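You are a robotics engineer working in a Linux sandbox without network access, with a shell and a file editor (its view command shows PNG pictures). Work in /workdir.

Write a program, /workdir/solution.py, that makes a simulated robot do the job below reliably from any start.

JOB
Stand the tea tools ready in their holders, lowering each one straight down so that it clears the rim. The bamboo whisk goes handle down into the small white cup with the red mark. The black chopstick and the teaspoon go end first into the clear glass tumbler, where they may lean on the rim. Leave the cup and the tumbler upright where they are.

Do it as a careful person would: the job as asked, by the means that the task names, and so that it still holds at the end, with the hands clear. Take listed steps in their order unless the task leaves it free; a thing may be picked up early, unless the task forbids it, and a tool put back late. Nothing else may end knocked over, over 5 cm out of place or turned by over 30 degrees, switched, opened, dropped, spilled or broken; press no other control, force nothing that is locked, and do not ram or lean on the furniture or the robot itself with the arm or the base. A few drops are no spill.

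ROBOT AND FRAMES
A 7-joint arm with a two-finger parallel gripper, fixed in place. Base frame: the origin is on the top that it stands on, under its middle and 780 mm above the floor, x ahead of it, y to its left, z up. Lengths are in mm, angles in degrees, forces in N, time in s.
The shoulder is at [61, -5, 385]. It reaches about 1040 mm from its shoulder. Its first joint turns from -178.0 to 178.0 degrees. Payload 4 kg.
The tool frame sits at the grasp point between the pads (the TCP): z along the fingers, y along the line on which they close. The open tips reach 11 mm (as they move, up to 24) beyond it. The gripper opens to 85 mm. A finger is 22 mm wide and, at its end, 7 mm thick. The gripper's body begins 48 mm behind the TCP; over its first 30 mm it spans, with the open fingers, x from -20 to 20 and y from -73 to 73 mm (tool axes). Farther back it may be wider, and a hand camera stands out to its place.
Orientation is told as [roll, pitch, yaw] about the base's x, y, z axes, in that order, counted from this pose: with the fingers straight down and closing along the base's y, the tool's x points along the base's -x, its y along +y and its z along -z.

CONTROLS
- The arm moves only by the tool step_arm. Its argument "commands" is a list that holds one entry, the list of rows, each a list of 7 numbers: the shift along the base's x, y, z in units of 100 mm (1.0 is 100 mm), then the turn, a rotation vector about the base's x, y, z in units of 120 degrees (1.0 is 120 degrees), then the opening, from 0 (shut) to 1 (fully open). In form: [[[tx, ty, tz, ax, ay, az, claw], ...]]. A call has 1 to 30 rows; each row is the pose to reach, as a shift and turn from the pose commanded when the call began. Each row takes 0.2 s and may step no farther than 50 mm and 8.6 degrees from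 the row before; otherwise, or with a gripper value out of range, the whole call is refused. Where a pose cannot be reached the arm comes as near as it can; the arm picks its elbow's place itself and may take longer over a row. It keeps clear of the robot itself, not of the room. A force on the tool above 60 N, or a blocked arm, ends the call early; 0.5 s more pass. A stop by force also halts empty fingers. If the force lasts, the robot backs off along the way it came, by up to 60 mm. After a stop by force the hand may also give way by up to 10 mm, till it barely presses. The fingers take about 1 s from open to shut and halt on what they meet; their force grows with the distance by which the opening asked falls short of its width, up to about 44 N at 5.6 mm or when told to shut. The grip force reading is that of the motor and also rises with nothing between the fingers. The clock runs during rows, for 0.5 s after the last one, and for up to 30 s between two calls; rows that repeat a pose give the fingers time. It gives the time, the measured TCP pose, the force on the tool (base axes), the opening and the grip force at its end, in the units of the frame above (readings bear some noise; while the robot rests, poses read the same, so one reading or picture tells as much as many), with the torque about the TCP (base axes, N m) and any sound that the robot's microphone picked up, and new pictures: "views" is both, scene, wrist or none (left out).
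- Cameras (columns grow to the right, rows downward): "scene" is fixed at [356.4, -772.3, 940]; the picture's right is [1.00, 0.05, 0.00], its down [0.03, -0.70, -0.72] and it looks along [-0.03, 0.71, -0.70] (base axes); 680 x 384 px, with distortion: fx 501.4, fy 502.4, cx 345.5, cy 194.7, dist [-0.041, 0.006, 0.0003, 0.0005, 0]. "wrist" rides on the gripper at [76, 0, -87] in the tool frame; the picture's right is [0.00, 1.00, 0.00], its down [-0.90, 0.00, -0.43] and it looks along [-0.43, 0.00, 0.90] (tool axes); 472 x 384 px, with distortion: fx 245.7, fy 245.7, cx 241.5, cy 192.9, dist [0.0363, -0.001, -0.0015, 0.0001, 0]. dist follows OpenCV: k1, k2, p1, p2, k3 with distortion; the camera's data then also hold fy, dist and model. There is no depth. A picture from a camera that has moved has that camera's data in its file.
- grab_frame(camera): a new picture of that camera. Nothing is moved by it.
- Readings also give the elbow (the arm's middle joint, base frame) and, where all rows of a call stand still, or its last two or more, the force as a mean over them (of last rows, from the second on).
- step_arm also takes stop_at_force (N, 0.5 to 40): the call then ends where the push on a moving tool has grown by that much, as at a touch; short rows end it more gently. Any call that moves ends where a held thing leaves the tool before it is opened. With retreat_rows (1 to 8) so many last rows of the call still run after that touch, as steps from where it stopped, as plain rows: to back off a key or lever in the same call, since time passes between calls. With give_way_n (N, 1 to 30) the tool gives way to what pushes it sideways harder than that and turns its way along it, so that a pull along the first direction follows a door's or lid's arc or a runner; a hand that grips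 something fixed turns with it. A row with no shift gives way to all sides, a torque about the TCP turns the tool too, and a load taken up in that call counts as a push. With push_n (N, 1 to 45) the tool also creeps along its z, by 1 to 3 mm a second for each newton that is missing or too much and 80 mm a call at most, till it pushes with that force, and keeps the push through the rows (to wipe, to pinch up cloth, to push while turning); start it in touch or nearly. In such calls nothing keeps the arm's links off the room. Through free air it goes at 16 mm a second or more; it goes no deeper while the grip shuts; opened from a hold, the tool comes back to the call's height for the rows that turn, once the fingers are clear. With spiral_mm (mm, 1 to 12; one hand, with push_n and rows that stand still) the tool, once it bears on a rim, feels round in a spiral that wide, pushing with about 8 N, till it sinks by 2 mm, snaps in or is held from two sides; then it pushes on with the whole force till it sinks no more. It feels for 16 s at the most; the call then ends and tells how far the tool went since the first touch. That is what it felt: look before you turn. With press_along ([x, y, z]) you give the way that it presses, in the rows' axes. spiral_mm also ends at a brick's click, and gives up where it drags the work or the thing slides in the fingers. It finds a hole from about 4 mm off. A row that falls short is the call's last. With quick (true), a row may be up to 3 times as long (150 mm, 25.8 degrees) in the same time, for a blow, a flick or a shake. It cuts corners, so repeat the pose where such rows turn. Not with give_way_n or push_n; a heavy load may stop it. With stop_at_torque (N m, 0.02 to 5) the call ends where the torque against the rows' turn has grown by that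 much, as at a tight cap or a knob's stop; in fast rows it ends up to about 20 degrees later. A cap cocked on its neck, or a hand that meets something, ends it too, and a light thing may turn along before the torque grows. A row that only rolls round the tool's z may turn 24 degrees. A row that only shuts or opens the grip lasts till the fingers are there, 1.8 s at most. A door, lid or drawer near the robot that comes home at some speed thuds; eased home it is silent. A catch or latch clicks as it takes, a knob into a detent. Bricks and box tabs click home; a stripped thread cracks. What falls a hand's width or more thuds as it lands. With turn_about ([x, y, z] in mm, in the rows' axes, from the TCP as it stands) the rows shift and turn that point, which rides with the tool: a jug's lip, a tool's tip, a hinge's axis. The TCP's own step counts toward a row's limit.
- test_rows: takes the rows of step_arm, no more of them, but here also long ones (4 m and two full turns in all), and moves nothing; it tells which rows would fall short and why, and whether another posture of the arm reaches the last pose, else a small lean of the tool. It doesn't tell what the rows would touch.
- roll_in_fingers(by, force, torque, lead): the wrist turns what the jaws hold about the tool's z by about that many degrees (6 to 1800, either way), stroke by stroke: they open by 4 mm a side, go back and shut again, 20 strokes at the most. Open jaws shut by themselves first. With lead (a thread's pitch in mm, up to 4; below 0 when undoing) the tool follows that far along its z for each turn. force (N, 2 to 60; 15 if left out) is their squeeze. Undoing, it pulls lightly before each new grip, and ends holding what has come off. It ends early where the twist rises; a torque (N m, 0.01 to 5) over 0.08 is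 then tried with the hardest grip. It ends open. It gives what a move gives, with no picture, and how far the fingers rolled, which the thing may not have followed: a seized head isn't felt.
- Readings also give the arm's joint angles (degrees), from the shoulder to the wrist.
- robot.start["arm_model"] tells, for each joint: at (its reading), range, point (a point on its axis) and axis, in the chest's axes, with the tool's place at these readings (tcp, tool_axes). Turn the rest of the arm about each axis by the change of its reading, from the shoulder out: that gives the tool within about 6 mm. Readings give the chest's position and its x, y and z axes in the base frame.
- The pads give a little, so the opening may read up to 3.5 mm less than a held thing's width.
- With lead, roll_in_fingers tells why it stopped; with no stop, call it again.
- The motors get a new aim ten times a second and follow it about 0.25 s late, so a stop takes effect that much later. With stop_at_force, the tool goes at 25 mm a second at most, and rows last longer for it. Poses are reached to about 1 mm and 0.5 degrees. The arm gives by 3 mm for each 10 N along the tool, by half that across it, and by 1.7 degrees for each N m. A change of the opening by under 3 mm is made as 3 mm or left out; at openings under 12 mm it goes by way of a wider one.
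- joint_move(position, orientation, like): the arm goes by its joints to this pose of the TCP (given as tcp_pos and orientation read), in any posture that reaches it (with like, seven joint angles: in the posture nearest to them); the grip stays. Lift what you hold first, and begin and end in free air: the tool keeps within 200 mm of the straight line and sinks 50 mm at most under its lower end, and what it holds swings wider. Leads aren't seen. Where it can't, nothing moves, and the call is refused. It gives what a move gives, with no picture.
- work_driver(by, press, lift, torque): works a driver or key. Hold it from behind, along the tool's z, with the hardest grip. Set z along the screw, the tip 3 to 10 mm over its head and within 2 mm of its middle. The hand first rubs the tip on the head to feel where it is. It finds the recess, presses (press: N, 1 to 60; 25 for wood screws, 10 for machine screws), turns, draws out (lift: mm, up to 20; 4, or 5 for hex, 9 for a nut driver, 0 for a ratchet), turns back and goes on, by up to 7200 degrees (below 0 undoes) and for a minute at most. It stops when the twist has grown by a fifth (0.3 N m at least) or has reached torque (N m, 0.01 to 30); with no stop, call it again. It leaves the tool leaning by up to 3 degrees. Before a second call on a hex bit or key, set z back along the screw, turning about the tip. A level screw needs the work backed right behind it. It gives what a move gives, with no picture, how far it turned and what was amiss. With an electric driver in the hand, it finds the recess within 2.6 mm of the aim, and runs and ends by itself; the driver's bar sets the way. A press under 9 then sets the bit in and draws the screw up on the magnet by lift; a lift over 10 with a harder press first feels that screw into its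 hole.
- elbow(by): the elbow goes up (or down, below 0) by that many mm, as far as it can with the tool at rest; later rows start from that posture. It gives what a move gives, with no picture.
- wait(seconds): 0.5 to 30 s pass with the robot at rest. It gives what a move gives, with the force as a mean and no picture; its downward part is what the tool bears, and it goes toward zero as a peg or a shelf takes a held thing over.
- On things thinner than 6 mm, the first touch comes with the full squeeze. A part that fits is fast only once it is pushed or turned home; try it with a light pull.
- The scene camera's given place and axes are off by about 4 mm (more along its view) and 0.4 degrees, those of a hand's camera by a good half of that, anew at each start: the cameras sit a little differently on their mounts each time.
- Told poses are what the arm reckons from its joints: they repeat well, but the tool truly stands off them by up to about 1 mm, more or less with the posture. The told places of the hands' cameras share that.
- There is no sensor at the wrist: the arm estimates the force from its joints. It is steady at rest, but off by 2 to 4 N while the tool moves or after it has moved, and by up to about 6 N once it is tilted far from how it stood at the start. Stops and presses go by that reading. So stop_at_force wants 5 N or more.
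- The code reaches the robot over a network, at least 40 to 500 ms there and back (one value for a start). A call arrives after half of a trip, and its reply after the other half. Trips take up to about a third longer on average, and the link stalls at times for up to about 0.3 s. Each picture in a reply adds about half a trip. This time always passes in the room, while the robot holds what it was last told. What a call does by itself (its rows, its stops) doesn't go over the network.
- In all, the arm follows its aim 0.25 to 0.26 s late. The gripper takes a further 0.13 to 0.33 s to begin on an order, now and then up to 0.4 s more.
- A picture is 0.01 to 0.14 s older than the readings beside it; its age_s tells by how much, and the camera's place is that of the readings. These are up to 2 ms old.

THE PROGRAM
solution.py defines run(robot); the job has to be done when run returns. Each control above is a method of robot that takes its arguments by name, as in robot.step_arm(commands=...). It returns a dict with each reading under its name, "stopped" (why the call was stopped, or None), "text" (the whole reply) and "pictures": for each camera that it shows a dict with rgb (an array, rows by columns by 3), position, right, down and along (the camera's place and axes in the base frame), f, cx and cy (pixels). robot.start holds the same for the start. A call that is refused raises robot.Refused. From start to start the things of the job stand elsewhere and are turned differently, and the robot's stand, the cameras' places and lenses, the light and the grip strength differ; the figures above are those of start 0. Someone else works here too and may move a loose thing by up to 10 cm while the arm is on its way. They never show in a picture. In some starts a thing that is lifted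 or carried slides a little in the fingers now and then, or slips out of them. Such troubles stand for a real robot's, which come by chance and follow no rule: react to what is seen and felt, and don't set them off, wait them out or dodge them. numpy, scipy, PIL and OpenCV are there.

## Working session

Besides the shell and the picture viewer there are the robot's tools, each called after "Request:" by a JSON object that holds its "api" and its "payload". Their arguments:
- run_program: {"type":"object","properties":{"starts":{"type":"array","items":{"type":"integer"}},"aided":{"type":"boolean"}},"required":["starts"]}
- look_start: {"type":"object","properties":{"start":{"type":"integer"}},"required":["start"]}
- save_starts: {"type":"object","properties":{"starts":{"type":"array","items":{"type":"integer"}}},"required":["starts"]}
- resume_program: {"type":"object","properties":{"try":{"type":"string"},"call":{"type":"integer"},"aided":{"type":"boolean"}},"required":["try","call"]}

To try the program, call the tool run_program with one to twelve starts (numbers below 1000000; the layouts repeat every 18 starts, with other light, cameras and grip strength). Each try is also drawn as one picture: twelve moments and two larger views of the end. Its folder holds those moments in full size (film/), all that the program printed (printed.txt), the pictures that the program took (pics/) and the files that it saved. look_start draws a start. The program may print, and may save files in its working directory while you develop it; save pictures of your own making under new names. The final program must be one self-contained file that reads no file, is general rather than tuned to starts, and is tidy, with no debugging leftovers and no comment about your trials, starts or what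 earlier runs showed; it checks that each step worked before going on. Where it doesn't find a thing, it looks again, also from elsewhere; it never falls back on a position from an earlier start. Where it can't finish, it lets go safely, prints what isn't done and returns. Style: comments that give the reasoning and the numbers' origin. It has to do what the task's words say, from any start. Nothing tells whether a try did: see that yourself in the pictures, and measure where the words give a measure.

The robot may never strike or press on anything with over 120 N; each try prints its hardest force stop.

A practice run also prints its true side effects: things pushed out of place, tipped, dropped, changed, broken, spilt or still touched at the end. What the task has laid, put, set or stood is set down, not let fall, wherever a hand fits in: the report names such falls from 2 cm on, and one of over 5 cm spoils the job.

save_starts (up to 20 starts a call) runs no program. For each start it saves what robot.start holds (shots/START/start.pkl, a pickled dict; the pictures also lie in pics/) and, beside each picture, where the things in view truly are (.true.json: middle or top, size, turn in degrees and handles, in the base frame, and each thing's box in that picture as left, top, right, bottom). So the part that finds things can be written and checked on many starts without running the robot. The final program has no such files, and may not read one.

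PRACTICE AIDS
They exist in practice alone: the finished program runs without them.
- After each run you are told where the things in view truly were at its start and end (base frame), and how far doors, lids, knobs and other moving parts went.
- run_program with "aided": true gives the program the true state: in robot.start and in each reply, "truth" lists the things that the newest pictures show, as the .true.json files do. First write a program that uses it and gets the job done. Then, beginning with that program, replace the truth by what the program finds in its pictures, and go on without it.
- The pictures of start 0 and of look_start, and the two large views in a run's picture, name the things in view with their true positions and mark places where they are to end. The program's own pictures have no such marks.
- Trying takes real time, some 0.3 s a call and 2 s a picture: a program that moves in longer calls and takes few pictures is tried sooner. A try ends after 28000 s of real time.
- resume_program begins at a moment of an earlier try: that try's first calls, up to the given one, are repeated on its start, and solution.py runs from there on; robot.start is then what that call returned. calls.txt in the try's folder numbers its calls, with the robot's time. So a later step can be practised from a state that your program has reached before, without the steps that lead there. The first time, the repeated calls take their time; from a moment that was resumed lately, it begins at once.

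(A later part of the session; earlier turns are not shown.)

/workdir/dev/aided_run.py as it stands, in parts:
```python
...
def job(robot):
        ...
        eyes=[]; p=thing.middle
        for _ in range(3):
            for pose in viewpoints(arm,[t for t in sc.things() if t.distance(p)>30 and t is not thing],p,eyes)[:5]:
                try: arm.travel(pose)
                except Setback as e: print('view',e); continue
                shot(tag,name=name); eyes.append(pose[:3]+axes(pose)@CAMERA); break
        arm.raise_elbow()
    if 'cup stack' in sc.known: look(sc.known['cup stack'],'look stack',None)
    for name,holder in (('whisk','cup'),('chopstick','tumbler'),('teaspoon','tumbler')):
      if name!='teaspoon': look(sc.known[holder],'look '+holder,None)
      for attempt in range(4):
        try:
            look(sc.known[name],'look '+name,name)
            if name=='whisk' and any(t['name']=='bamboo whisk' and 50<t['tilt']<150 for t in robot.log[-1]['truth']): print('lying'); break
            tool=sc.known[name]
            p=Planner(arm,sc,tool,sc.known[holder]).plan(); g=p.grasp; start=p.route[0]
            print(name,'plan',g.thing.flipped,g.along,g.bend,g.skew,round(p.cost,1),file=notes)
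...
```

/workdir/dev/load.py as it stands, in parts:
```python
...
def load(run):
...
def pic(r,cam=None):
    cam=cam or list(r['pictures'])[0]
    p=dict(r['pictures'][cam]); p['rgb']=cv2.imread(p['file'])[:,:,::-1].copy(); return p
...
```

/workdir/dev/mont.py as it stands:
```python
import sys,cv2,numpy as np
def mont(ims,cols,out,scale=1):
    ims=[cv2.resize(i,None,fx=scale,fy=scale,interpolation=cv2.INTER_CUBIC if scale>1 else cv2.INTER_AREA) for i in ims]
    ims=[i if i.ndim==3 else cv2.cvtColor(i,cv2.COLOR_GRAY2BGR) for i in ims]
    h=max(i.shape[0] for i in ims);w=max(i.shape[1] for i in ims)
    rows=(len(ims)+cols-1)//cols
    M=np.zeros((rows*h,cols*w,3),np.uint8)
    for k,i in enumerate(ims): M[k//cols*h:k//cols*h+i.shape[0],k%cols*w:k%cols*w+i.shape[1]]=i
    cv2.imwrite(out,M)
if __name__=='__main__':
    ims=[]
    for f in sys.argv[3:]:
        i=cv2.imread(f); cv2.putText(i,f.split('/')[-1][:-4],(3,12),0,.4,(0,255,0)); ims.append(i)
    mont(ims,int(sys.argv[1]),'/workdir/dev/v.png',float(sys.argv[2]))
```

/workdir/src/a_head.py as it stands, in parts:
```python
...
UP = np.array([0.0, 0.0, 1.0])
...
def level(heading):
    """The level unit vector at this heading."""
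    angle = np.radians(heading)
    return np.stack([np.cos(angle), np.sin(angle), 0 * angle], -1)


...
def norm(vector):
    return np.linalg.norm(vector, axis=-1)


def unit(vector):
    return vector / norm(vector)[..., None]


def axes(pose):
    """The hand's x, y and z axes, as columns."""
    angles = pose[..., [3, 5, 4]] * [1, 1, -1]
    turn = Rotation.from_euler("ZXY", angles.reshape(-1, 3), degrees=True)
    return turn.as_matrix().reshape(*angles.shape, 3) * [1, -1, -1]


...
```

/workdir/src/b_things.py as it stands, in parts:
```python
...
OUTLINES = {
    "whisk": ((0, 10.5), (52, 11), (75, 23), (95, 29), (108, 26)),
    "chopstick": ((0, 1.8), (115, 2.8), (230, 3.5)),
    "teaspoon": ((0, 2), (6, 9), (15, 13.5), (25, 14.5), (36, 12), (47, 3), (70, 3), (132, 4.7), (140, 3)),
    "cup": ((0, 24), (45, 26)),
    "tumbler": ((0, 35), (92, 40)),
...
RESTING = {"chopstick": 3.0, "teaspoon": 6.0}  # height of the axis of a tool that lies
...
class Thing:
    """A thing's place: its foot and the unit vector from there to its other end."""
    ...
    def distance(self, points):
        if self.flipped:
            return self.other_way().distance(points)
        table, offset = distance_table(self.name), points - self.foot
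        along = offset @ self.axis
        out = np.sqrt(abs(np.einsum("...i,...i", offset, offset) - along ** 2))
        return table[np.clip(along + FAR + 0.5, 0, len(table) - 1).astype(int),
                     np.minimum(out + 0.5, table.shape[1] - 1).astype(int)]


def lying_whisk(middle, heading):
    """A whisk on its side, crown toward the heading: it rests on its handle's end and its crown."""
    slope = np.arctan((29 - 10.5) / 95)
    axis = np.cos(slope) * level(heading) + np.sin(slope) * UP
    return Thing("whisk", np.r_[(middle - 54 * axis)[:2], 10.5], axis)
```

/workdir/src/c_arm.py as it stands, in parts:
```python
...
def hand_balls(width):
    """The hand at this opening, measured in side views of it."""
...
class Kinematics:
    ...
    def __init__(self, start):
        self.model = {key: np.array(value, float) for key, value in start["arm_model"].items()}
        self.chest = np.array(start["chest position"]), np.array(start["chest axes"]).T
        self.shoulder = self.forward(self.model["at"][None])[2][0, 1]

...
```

View /workdir/dev/v.png

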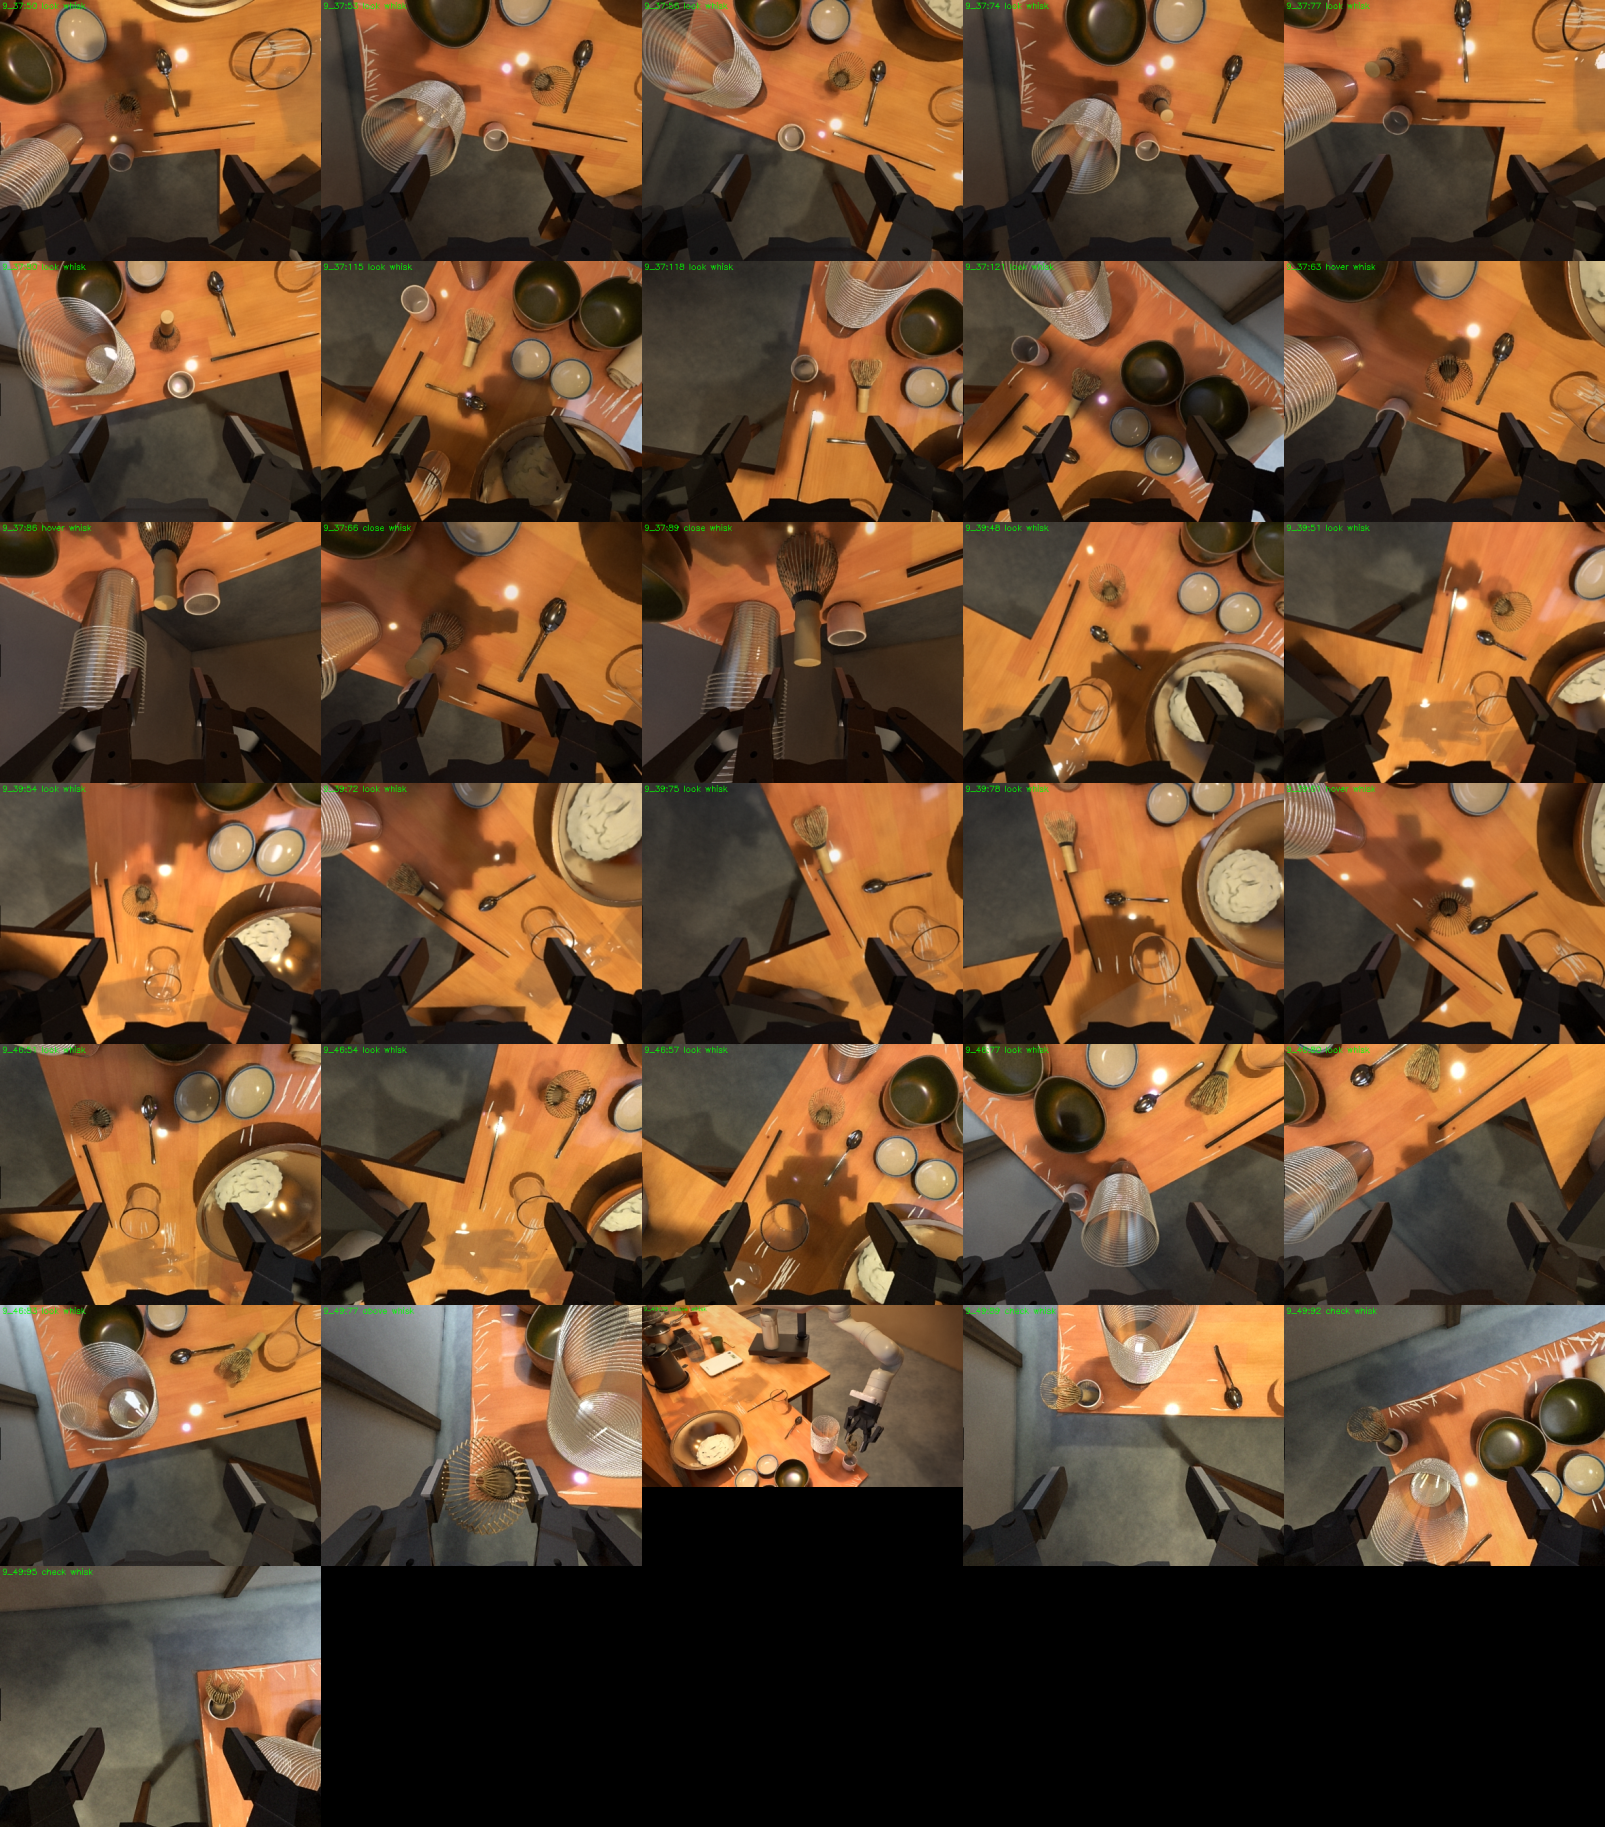

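```bash
cd /workdir && cat > dev/maps.py <<'EOF'
import sys; sys.path.insert(0,'dev')
from load import *
from mont import mont
ims=[]
for run,i,(x,y) in (('9_37',50,(190,150)),('9_37',74,(280,150)),('9_39',72,(170,160)),('9_49',92,(150,170)),('7_20',40,(200,170))):
    rgb=pic(load(run)[i])['rgb'].astype(np.float32)
    lg=np.log(rgb+25)@np.float32([[.4],[.5],[.1]]); lg=lg[...,0]
    g=cv2.Scharr(lg,-1,1,0)/32+1j*cv2.Scharr(lg,-1,0,1)/32
    row=[rgb[...,::-1].astype(np.uint8)]
    for s in (1.2,2.5):
        b=lambda a:cv2.GaussianBlur(a.astype(np.float32),(0,0),s)
        J=b((g*g).real)+1j*b((g*g).imag); E=b(abs(g)**2); f=J/(E+3*np.median(E)+1e-4)
        print(np.median(E)**.5)
        row.append(cv2.cvtColor(np.dstack([(np.angle(f)%(2*np.pi))*90/np.pi,np.full(E.shape,255),abs(f)*255]).astype(np.uint8),cv2.COLOR_HSV2BGR))
    F=np.log(np.maximum(rgb[...,0]-.6*rgb[...,2],0)+10); row.append(np.clip((F-2.3)*80,0,255).astype(np.uint8))
    H=np.log(rgb[...,1]+8)-np.log(rgb[...,0]+8); row.append(np.clip((H+.9)*255,0,255).astype(np.uint8))
    ims+=[r[y-55:y+55,x-75:x+75] for r in row]
mont(ims,5,'dev/v.png',2)
EOF
python3 dev/maps.py
```

```text
0.021088501
0.02903411
0.018721795
0.022704579
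0.017311584
0.022271397
0.028581493
0.03701865
0.025962189
0.032708988
```

View /workdir/dev/v.png

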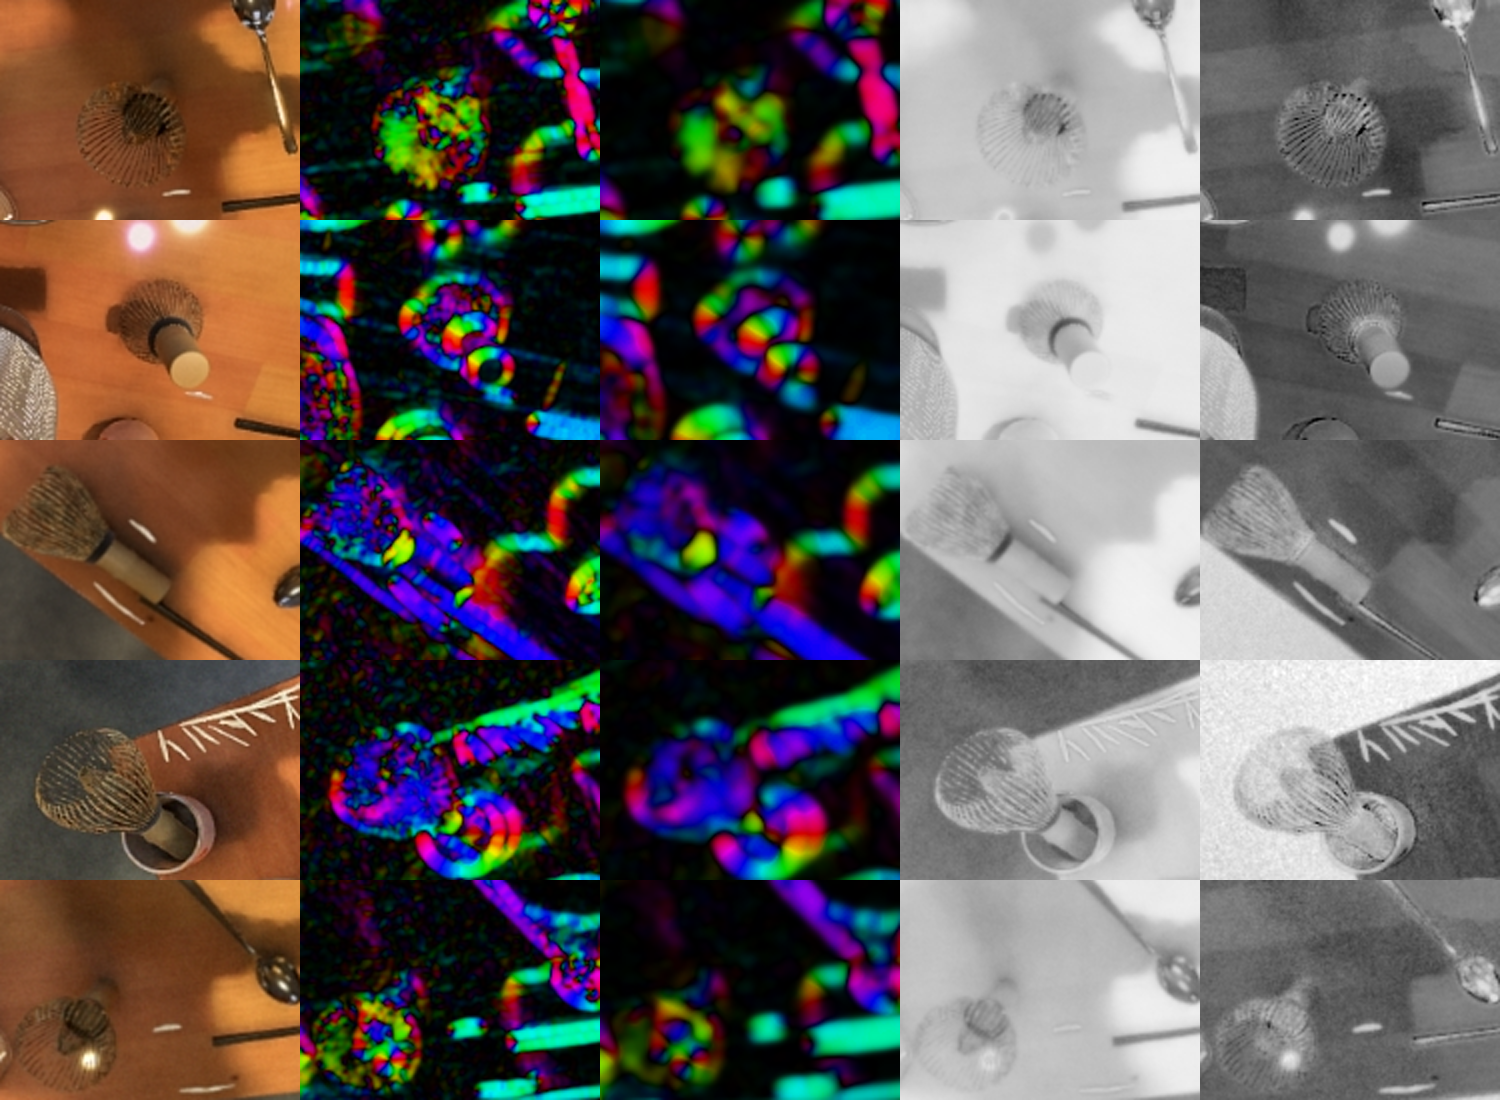

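```bash
cd /workdir && git init -q . 2>/dev/null; mv src/e_look.py src/g_look.py; cat > src/e_see.py <<'EOF'
# ---------------------------------------------------------------- pictures

def blur(image, sigma):
    return cv2.GaussianBlur(np.float32(image), (0, 0), sigma)


def ramp(value, low, high):
    return np.clip((value - low) / (high - low), 0, 1)


class View:
    """A picture, which tells what it shows at any point in space."""

    def __init__(self, picture, fingers=()):
        self.picture = picture
        self.eye = np.array(picture["position"], float)
        self.axes = np.array([picture[key] for key in ("right", "down", "along")], float).T
        self.rgb = np.float32(picture["rgb"])
        self.open = np.ones(self.rgb.shape[:2], np.float32)
        for *centre, radius in fingers:
            depth = (centre - self.eye) @ self.axes[:, 2]
            if depth > 15:
                size = int(picture["f"] * (radius + 3) / depth)
                cv2.circle(self.open, self.pixels(np.array(centre)).astype(int).tolist(), size, 0, -1)

    def pixels(self, points):
        x, y, z = np.moveaxis(np.float32(points - self.eye) @ np.float32(self.axes), -1, 0)
        x, y = (np.clip(side / np.maximum(z, 1), -1.5, 1.5) for side in (x, y))
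        k1, k2, p1, p2, k3 = map(float, self.picture["dist"])
        r2 = x * x + y * y
        scale = 1 + r2 * (k1 + r2 * (k2 + r2 * k3)) + 2 * (p1 * y + p2 * x)
        return np.stack([(x * scale + p2 * r2) * self.picture["f"] + self.picture["cx"],
                         (y * scale + p1 * r2) * self.picture["fy"] + self.picture["cy"]], -1, dtype=np.float32)

    def sample(self, image, points):
        """The image at the points, and how well they are seen: not under a finger, and not too far."""
        pixels = self.pixels(points)
        seen = cv2.remap(self.open, pixels, None, cv2.INTER_LINEAR)
        pixel_size = norm(points - self.eye) / self.picture["f"]
        values = cv2.remap(image, pixels, None, cv2.INTER_LINEAR, borderMode=cv2.BORDER_REPLICATE)
        return values, seen * ramp(pixel_size, 2.9, 1.5)

    @cached_property
    def hue(self):
        """Green against red, which shadows leave alone: about 0 on wood, 0.3 on bamboo, 0.6 on grey."""
        red, green, blue = np.moveaxis(np.log(blur(self.rgb, 0.8) + 6), -1, 0)
        wood = (red - blue > 0.8) & (red - green > 0.3) & (self.rgb[..., 0] > 90)
        return green - red - (np.median((green - red)[wood]) if wood.mean() > 0.02 else -0.55)

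    @cached_property
    def cues(self):
        """Maps from 0 to 1 of what is: narrow and dark, narrow and not wood, bamboo, finely hatched."""
        size = int(42 * self.picture["f"] / max(self.eye[2], 100)) | 1  # wider than the spoon's bowl
        window = np.ones((size, size), np.uint8)
        light = np.log(self.rgb[..., :2].mean(-1) + 15)
        dark = cv2.morphologyEx(np.log(blur(self.rgb[..., 0], 0.7) + 10), cv2.MORPH_BLACKHAT, window)
        foreign = self.hue - cv2.morphologyEx(blur(self.hue, 2), cv2.MORPH_OPEN, window)
        grain = blur(abs(light - cv2.medianBlur(light, 5)), 0.8)
        noise = np.median(grain[self.open > 0])
        return np.float32(np.dstack([
            ramp(dark, 0.1, 0.9), ramp(foreign, 0.08, 0.35),
            ramp(self.hue, 0, 0.22) * ramp(self.hue, 0.55, 0.4),
            blur(ramp(grain, 1.5 * noise, 3 * noise + 0.02), 1)]))


def counter_grid(centre, span, step):
    """Points on the counter, up to span from the centre in x (rows) and y (columns)."""
    x, y = np.mgrid[-span:span + 1:step, -span:span + 1:step]
    return np.dstack([x + centre[0], y + centre[1], 0 * x])


def averaged(samples):
    """The mean of (values, weights) over views. It is pulled toward 0 where they see little."""
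    total, weight = 0, 0.25
    for values, seen in samples:
        total, weight = total + values * seen, weight + seen
    return total / weight


# ---------------------------------------------------------------- finding round things

def rim_scores(views, name, grid):
    """For each grid point, the share of a rim about it that the views show as an edge.

    The views are laid on the plane at the rim's height, where they agree on the rim alone. An
    edge's direction is kept as a complex number of twice its angle, so that its sign is left out.
    """
    (height, radius), step = OUTLINES[name][-1], grid[1, 0, 0] - grid[0, 0, 0]
    field, weight = 0, 0
    for view in views:
        rgb, seen = view.sample(blur(view.rgb, 0.4 * step), grid + height * UP)
        dx, dy = np.gradient(blur(np.log(rgb + 25), 0.6), axis=(0, 1))
        edges = ((dx + 1j * dy) ** 2).sum(-1)
        field = field + seen * edges / (blur(abs(edges), 1.5) + (0.03 * step) ** 2)
        weight = weight + seen
    offsets = counter_grid((0, 0), step * int(1.2 * radius / step), step) @ [1, 1j, 0]
    ring = np.exp(-((abs(offsets) - radius + 1) / (1 + radius / 40)) ** 2)
    turned = ring * np.exp(2j * np.angle(offsets))
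    real, imaginary, weight = (cv2.filter2D(np.float32(image), -1, kernel / ring.sum(), borderType=cv2.BORDER_CONSTANT)
                               for image, kernel in ((field.real, turned.real), (field.imag, turned.imag), (weight, ring)))
    return (real + imaginary) / (weight + 0.4)


# ---------------------------------------------------------------- finding the tools

# How much each of a view's cues tells of a tool's (foot part, top part), and where the parts meet.
LOOKS = {
    "whisk": ((0, 0, 1, 0), (0, 0, 0.6, 0.6), 54),
    "chopstick": ((0.75, 0.25, 0, 0), (0.75, 0.25, 0, 0), 115),
    "teaspoon": ((0.5, 0.5, 0, 0), (0.5, 0.5, 0, 0), 46),
}


@cache
def skin(name):
    """Points on a tool and their normals, with z along its axis from the foot."""
    outline = np.array(OUTLINES[name], float)
    length = outline[-1, 0]
    along = np.linspace(0, length, 14)
    radius, slope = np.interp(along, *outline.T), np.subtract(*np.interp([along + 2, along - 2], *outline.T)) / 4
    radius[[0, -1]] *= 0.7  # the first and last rings lie on the end faces
    slope[[0, -1]] = 99, -99
    outward = level(np.arange(0, 360, 30) + 15 * np.arange(14)[:, None])
    points = outward * radius[:, None, None] + along[:, None, None] * UP
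    return points.reshape(-1, 3), unit(outward - slope[:, None, None] * UP).reshape(-1, 3)


def core_scores(views, name, feet, directions):
    """A quick test of many places for a tool: do its cues show all along its axis?"""
    *weights, split = LOOKS[name]
    along = OUTLINES[name][-1][0] * np.linspace(0.05, 0.95, 12)
    points = feet[:, None] + along[:, None] * directions[:, None]
    weights = np.array(weights)[(along > split).astype(int)]
    samples = (view.sample(view.cues, points) for view in views)
    return averaged(((cues * weights).sum(-1), seen) for cues, seen in samples).mean(1)


def outline_scores(views, name, feet, directions, margin=2.5):
    """How much more the tool's cues show just inside its outline than outside, in both its parts."""
    *weights, split = LOOKS[name]
    points, normals = skin(name)
    parts = np.eye(2)[(points[:, 2] > split).astype(int)]
    inward = np.minimum(margin, norm(points[:, :2]) * 0.8 + margin * abs(normals[:, 2]))[:, None]
    side = unit(np.cross(directions, [0.6, 0.5, 0.62]))
    frames = np.stack([side, np.cross(directions, side), directions], 1)
    inner, outer = (feet[:, None] + probes @ frames for probes in (points - inward * normals, points + margin * normals))
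    total, weight = 0, 0.25
    for view in views:
        (inside, seen), (outside, seen_too) = view.sample(view.cues, inner), view.sample(view.cues, outer)
        # The outline is where the skin is seen edge on. An end face is so all over, and counts less.
        edge_on = np.exp(-(np.einsum("...i,...i", unit(inner - view.eye), normals @ frames) / 0.25) ** 2)
        edge_on *= 1 - 0.75 * normals[:, 2] ** 2
        edge_on *= seen * seen_too / (edge_on @ parts @ parts.T + 0.1)
        total = total + (np.einsum("...i,...i", inside - outside, parts @ weights) * edge_on) @ parts
        weight = weight + edge_on @ parts
    scores = total / weight
    return (scores.mean(1) + scores.min(1)) / 2


def refined(views, tool, free):
    """(score, tool) at the best fit nearby. Unless it is free, it only slides and turns on the level."""
    random = np.random.default_rng(0)
    for size in 4 * 0.75 ** np.arange(9):
        shifts, turns = random.normal(0, size, (2, 40, 3)) * (np.arange(40) > 0)[:, None]
        if not free:
            shifts, turns = shifts * (1 - UP), turns * UP
        directions = Rotation.from_rotvec(turns * 2 / tool.length).apply(tool.axis)
        feet = tool.middle + shifts - directions * tool.length / 2
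        scores = outline_scores(views, tool.name, feet, directions)
        best = np.argsort(-scores)[:3]
        tool = Thing(tool.name, feet[best].mean(0), unit(directions[best].mean(0)))
    return scores.max(), tool


def resting_ways(name):
    """The ways for a tool to rest on the counter with its middle over the origin, in groups."""
    if name == "whisk":
        return [[Thing(name, 0 * UP, UP)], [Thing(name, 108 * UP, -UP)],
                [lying_whisk(0 * UP, heading) for heading in range(0, 360, 15)]]
    half = OUTLINES[name][-1][0] / 2
    return [[Thing(name, RESTING[name] * UP - half * level(heading), level(heading))
             for heading in np.arange(0, 360, 250 / half)]]


def places_on_counter(views, name, grid):
    """Groups of (feet, directions) to try: each way to rest, about the points that show the tool's cues."""
    weights = np.mean(LOOKS[name][:2], 0)
    for group in resting_ways(name):
        samples = (view.sample(view.cues, grid + group[0].middle) for view in views)
        signs = averaged((cues @ weights, seen) for cues, seen in samples)
        # A crest either way keeps a line's whole length, but only the middle of a blot.
        signs *= (signs == ndimage.maximum_filter(signs, (1, 5))) | (signs == ndimage.maximum_filter(signs, (5, 1)))
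        spots = grid.reshape(-1, 3)[np.argsort(-signs, axis=None)[:500]]
        feet, directions = np.array([(tool.foot, tool.axis) for tool in group]).swapaxes(0, 1)
        yield (spots[:, None] + feet).reshape(-1, 3), np.tile(directions, (len(spots), 1))


def best_fits(views, name, feet, directions, free):
    """(score, tool) for the best few of these places that lie apart, each fitted closely."""
    parts = np.array_split(np.arange(len(feet)), len(feet) // 20000 + 1)  # OpenCV's limit on rows
    keep = np.argsort(-np.concatenate([core_scores(views, name, feet[i], directions[i]) for i in parts]))[:500]
    feet, directions = feet[keep], directions[keep]
    scores = outline_scores(views, name, feet, directions, margin=4)
    for _ in range(3):
        best = scores.argmax()
        yield refined(views, Thing(name, feet[best], directions[best]), free)
        scores[(norm(feet - feet[best]) < 25) & (directions @ directions[best] > 0.9)] = -np.inf


EOF
cat > dev/common.py <<'EOF'
import sys,time,glob,os; sys.path.insert(0,'/workdir/dev')
from load import *
from mont import mont
exec(''.join(open(f).read() for f in sorted(glob.glob('/workdir/src/[a-h]_*.py'))))
NAMES={'bamboo whisk':'whisk','teaspoon':'teaspoon','chopstick':'chopstick','small cup':'cup','sake cup':'cup','tumbler':'tumbler','plastic cup':'cup stack','steel mixing bowl':'mixing bowl','tea bowl':'tea bowl','small dish':'dish'}
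def view_of(r,cam='wrist'):
    R=Rotation.from_euler('xyz',r['orientation'],degrees=True).as_matrix()*[-1,1,-1]
    b=hand_balls(round(r['opening'])); b=b[b[:,2]>-80]
    return View(pic(r,cam),np.c_[r['tcp_pos']+b[:,:3]@R.T,b[:,3]] if cam=='wrist' else ())
def groups(L):
    out=[]
    for r in L[1:]:
        if 'wrist' not in r['pictures']: continue
        if out and out[-1][0]==r['tag'] and (r['tag']=='survey' or len(out[-1][1])<3): out[-1][1].append(r)
        else: out.append((r['tag'],[r]))
    return out
def truth(r,name):
    for t in r['truth']:
        if NAMES.get(t['name'])==name and ('centre' in t or name in('cup','tumbler')): return t
def fixed(L):
    d={}
    for r in L:
        for n in('cup','tumbler','cup stack','mixing bowl'):
            t=truth(r,n) if 'truth' in r else None
            if t and n not in d: d[n]=[np.r_[t.get('centre',t.get('top'))[:2],0]]; yaw=t['yaw'] if n=='cup stack' else locals().get('yaw')
    R=Rotation.from_euler('z',yaw+135,degrees=True); k=d['cup stack'][0]
    for n,l in (('mixing bowl',[(578,-266)]),('dish',[(633,-33),(698,-96)]),('tea bowl',[(685,69),(787,-3)])): d[n]=[k+R.apply([x-574,y-175,0]) for x,y in l]
    return d
def runs(*ns): return [f"{int(os.path.basename(d)[:3])}_{d.split('start')[1]}" for n in ns for d in sorted(glob.glob(f'/workdir/runs/{n:03d}_*'))]
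EOF
cat > dev/ringtest.py <<'EOF'
from common import *
for run in runs(5,7,9):
    L=load(run); F=fixed(L); V=[view_of(r) for r in groups(L)[0][1]]
    grid=counter_grid((480,0),540,2); t=time.time(); s=run+' '
    for n in('mixing bowl','cup stack','tea bowl','dish','tumbler','cup'):
        S=rim_scores(V,n,grid); tr=[]
        for p in F[n]:
            m=norm(grid-p)<20; i=np.unravel_index(np.where(m,S,-9).argmax(),S.shape); tr.append(f'{S[i]*100:.0f}/{norm(grid[i]-p):.0f}'); S[m]=0
        for k in F:
            for p in F[k]:
                if OUTLINES[k][-1][1]>=OUTLINES[n][-1][1]: S[norm(grid-p)<OUTLINES[k][-1][1]+10]=0
        s+=f"{n[-5:]} {','.join(tr)} ({S.max()*100:.0f}) | "
    print(s,round(time.time()-t,1))
EOF
export OMP_NUM_THREADS=1 OPENBLAS_NUM_THREADS=1; python3 dev/ringtest.py
```

```text
5_18  bowl 64/1 (25) | stack 47/1 (42) |  bowl 60/7,64/4 (33) | dish 75/4,73/1 (30) | mbler 75/2 (39) | cup 86/5 (39) |  2.4
7_20  bowl 62/2 (23) | stack 75/1 (33) |  bowl 59/3,66/6 (31) | dish 78/1,61/0 (39) | mbler 76/5 (41) | cup 80/1 (66) |  2.1
7_21  bowl 62/5 (22) | stack 44/3 (34) |  bowl 59/0,62/4 (29) | dish 80/4,59/4 (36) | mbler 80/4 (37) | cup 64/2 (43) |  2.0
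7_22  bowl -0/286 (20) | stack 67/4 (34) |  bowl 66/5,18/19 (29) | dish 81/4,0/486 (30) | mbler 86/4 (31) | cup 81/5 (39) |  2.0
7_26  bowl 67/6 (25) | stack 68/2 (34) |  bowl 61/10,65/6 (30) | dish 79/3,61/2 (40) | mbler 78/4 (41) | cup 89/2 (67) |  2.1
7_31  bowl 59/5 (19) | stack 20/15 (38) |  bowl 58/4,28/11 (38) | dish 78/7,70/7 (34) | mbler 84/3 (43) | cup 68/12 (35) |  2.3
7_32  bowl 67/4 (20) | stack 70/5 (37) |  bowl 46/4,58/3 (29) | dish 86/5,85/6 (51) | mbler 81/4 (42) | cup 72/6 (36) |  2.1
7_33  bowl 60/2 (22) | stack 73/3 (36) |  bowl 42/3,56/1 (30) | dish 75/1,76/4 (35) | mbler 76/3 (42) | cup 66/2 (33) |  2.1
7_35  bowl 60/5 (23) | stack 56/3 (34) |  bowl 61/4,67/7 (28) | dish 77/6,61/6 (36) | mbler 79/8 (37) | cup 65/7 (45) |  2.2
9_37  bowl 59/6 (22) | stack 73/4 (39) |  bowl 42/9,64/5 (24) | dish 75/5,74/6 (30) | mbler 69/2 (39) | cup 96/5 (41) |  2.2
9_39  bowl 49/6 (21) | stack 59/2 (34) |  bowl 54/4,62/8 (28) | dish 74/6,63/3 (33) | mbler 80/2 (35) | cup 86/4 (45) |  2.3
9_41  bowl 65/2 (23) | stack 80/2 (39) |  bowl 46/5,63/1 (26) | dish 78/1,84/3 (30) | mbler 76/1 (36) | cup 78/4 (43) |  2.4
9_43  bowl 52/4 (21) | stack 66/1 (33) |  bowl 57/6,64/4 (28) | dish 77/2,62/1 (33) | mbler 79/2 (37) | cup 52/4 (45) |  2.3
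9_46  bowl 65/2 (22) | stack 83/2 (42) |  bowl 46/6,64/1 (26) | dish 80/1,82/2 (43) | mbler 90/5 (35) | cup 85/3 (39) |  2.5
9_49  bowl 63/4 (19) | stack 47/6 (44) |  bowl 59/6,34/7 (38) | dish 79/5,67/4 (39) | mbler 86/5 (41) | cup 79/5 (38) |  2.3
```

```bash
cd /workdir && wc -l src/* dev/*.py && cat src/a_head.py src/b_things.py
```

```text
   94 src/a_head.py
   73 src/b_things.py
  183 src/c_arm.py
  301 src/d_plan.py
  209 src/e_see.py
   24 src/g_look.py
   68 dev/aided_run.py
   31 dev/base.py
   29 dev/common.py
   10 dev/dump.py
   18 dev/exp_hand.py
   26 dev/exp_spoon.py
   33 dev/hand.py
   11 dev/hand2.py
   27 dev/ik.py
   25 dev/layouts.py
   28 dev/load.py
   18 dev/maps.py
   14 dev/mont.py
   36 dev/plantest.py
   13 dev/ringtest.py
   45 dev/stub.py
   24 dev/survey_run.py
 1340 total
"""Stand the whisk in the small cup, then the chopstick and the teaspoon in the tumbler.

The hand camera sweeps the counter, and shapes of known size are matched to its pictures.
Each tool is then handled in a loop of look, plan, move and look again, so a tool that was
shifted, upturned or lost from the fingers is simply found and taken anew.

Lengths are in mm and angles in degrees, in the base frame; the counter is the plane z = 0.
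A hand pose is (x, y, z, heading, tilt, lean). The heading is the way that the camera's side of
the hand faces; it is not wrapped, as it also tells how the wrist is wound. The tilt swings the
fingers from straight down toward the heading, and the lean swings them to the left of it.
Most functions take whole arrays of poses or points, so that many options are weighed at once.
"""
import itertools
from collections import Counter
from dataclasses import dataclass, replace
from functools import cache, cached_property

import cv2
import numpy as np
from scipy import ndimage, optimize
from scipy.spatial.transform import Rotation

UP = np.array([0.0, 0.0, 1.0])


# ---------------------------------------------------------------- geometry

def level(heading):
    """The level unit vector at this heading."""
    angle = np.radians(heading)
    return np.stack([np.cos(angle), np.sin(angle), 0 * angle], -1)


def bearing(vector):
    return np.degrees(np.arctan2(vector[..., 1], vector[..., 0]))


def wrap(angle):
    return (angle + 180) % 360 - 180


def norm(vector):
    return np.linalg.norm(vector, axis=-1)


def unit(vector):
    return vector / norm(vector)[..., None]


def axes(pose):
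    """The hand's x, y and z axes, as columns."""
    angles = pose[..., [3, 5, 4]] * [1, 1, -1]
    turn = Rotation.from_euler("ZXY", angles.reshape(-1, 3), degrees=True)
    return turn.as_matrix().reshape(*angles.shape, 3) * [1, -1, -1]


def turn_between(old, new):
    """The rotation vector that takes the old axes to the new ones."""
    return Rotation.from_matrix(new @ old.swapaxes(-1, -2)).as_rotvec(degrees=True)


def shifted(pose, shift):
    return pose + np.concatenate([shift, 0 * shift], -1)


def raised(pose, by):
    return shifted(pose, np.multiply.outer(by, UP))


def way(*poses):
    """The poses in a row; arrays of poses give as many ways."""
    return np.stack(np.broadcast_arrays(*poses), -2)


def subdivide(ways, shift, turn):
    """The ways, without their first pose, in steps of at most this shift and turn."""
    poses, steps = np.moveaxis(ways, -2, 0), []
    for a, b in zip(poses, poses[1:]):
        count = max(norm((b - a)[..., :3]).max() / shift, abs(b - a)[..., 3:].sum(-1).max() / turn, 1)
        steps.extend(np.linspace(a, b, int(np.ceil(count)) + 1)[1:])
    return way(*steps)


def rods(*rows):
    """Balls (x, y, z, radius) that fill rods (start, end, radius) and their mirror images in y."""
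    balls = np.vstack([np.linspace((*a, r), (*b, r), int(norm(np.subtract(b, a)) / (r + 4)) + 2) for a, b, r in rows])
    return np.unique(np.vstack([balls, balls * [1, -1, 1, 1]]), axis=0)


def carried(points, poses):
    """Where points that are set out in the hand's axes come to be at each of the poses."""
    return poses[..., None, :3] + points[:, :3] @ axes(poses).swapaxes(-1, -2)


# ---------------------------------------------------------------- the things

# Outlines as (distance from the foot, radius), measured on the things. The foot of a tool is
# the end that should go down: the whisk's handle, the chopstick's tip, the spoon's bowl.
OUTLINES = {
    "whisk": ((0, 10.5), (52, 11), (75, 23), (95, 29), (108, 26)),
    "chopstick": ((0, 1.8), (115, 2.8), (230, 3.5)),
    "teaspoon": ((0, 2), (6, 9), (15, 13.5), (25, 14.5), (36, 12), (47, 3), (70, 3), (132, 4.7), (140, 3)),
    "cup": ((0, 24), (45, 26)),
    "tumbler": ((0, 35), (92, 40)),
    "cup stack": ((0, 32), (105, 49), (198, 49)),
    "mixing bowl": ((0, 70), (50, 112), (98, 135)),
    "tea bowl": ((0, 40), (25, 60), (59, 62)),
    "dish": ((0, 25), (25, 42)),
}
FLOORS = {"cup": 5.0, "tumbler": 12.0}  # height of a holder's inner floor
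WALL = 2.5  # thickness of a holder's wall
RESTING = {"chopstick": 3.0, "teaspoon": 6.0}  # height of the axis of a tool that lies
FAR = 75  # distances beyond this are of no interest


@cache
def distance_table(name):
    """Distances to a thing by (along its axis + FAR, out from its axis); holders are hollow."""
    outline = np.array(OUTLINES[name])
    along, out = np.mgrid[-FAR:outline[-1, 0] + FAR, :outline[:, 1].max() + FAR]
    depth = np.interp(along, *outline.T, left=-1, right=-1) - out
    return ndimage.distance_transform_edt((depth < 0) | ((depth > WALL) & (along > FLOORS.get(name, np.inf))))


@dataclass(frozen=True, eq=False)
class Thing:
    """A thing's place: its foot and the unit vector from there to its other end."""

    name: str
    foot: np.ndarray
    axis: np.ndarray
    flipped: bool = False  # the other end counts as the foot

    @property
    def length(self):
        return OUTLINES[self.name][-1][0]

    @property
    def middle(self):
        return self.at(self.length / 2)

    def at(self, along):
        return self.foot + np.multiply.outer(along, self.axis)

    def radius(self, along):
        return np.interp(self.length - along if self.flipped else along, *np.transpose(OUTLINES[self.name]))

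    def other_way(self):
        return Thing(self.name, self.at(self.length), -self.axis, not self.flipped)

    def distance(self, points):
        if self.flipped:
            return self.other_way().distance(points)
        table, offset = distance_table(self.name), points - self.foot
        along = offset @ self.axis
        out = np.sqrt(abs(np.einsum("...i,...i", offset, offset) - along ** 2))
        return table[np.clip(along + FAR + 0.5, 0, len(table) - 1).astype(int),
                     np.minimum(out + 0.5, table.shape[1] - 1).astype(int)]


def lying_whisk(middle, heading):
    """A whisk on its side, crown toward the heading: it rests on its handle's end and its crown."""
    slope = np.arctan((29 - 10.5) / 95)
    axis = np.cos(slope) * level(heading) + np.sin(slope) * UP
    return Thing("whisk", np.r_[(middle - 54 * axis)[:2], 10.5], axis)
```

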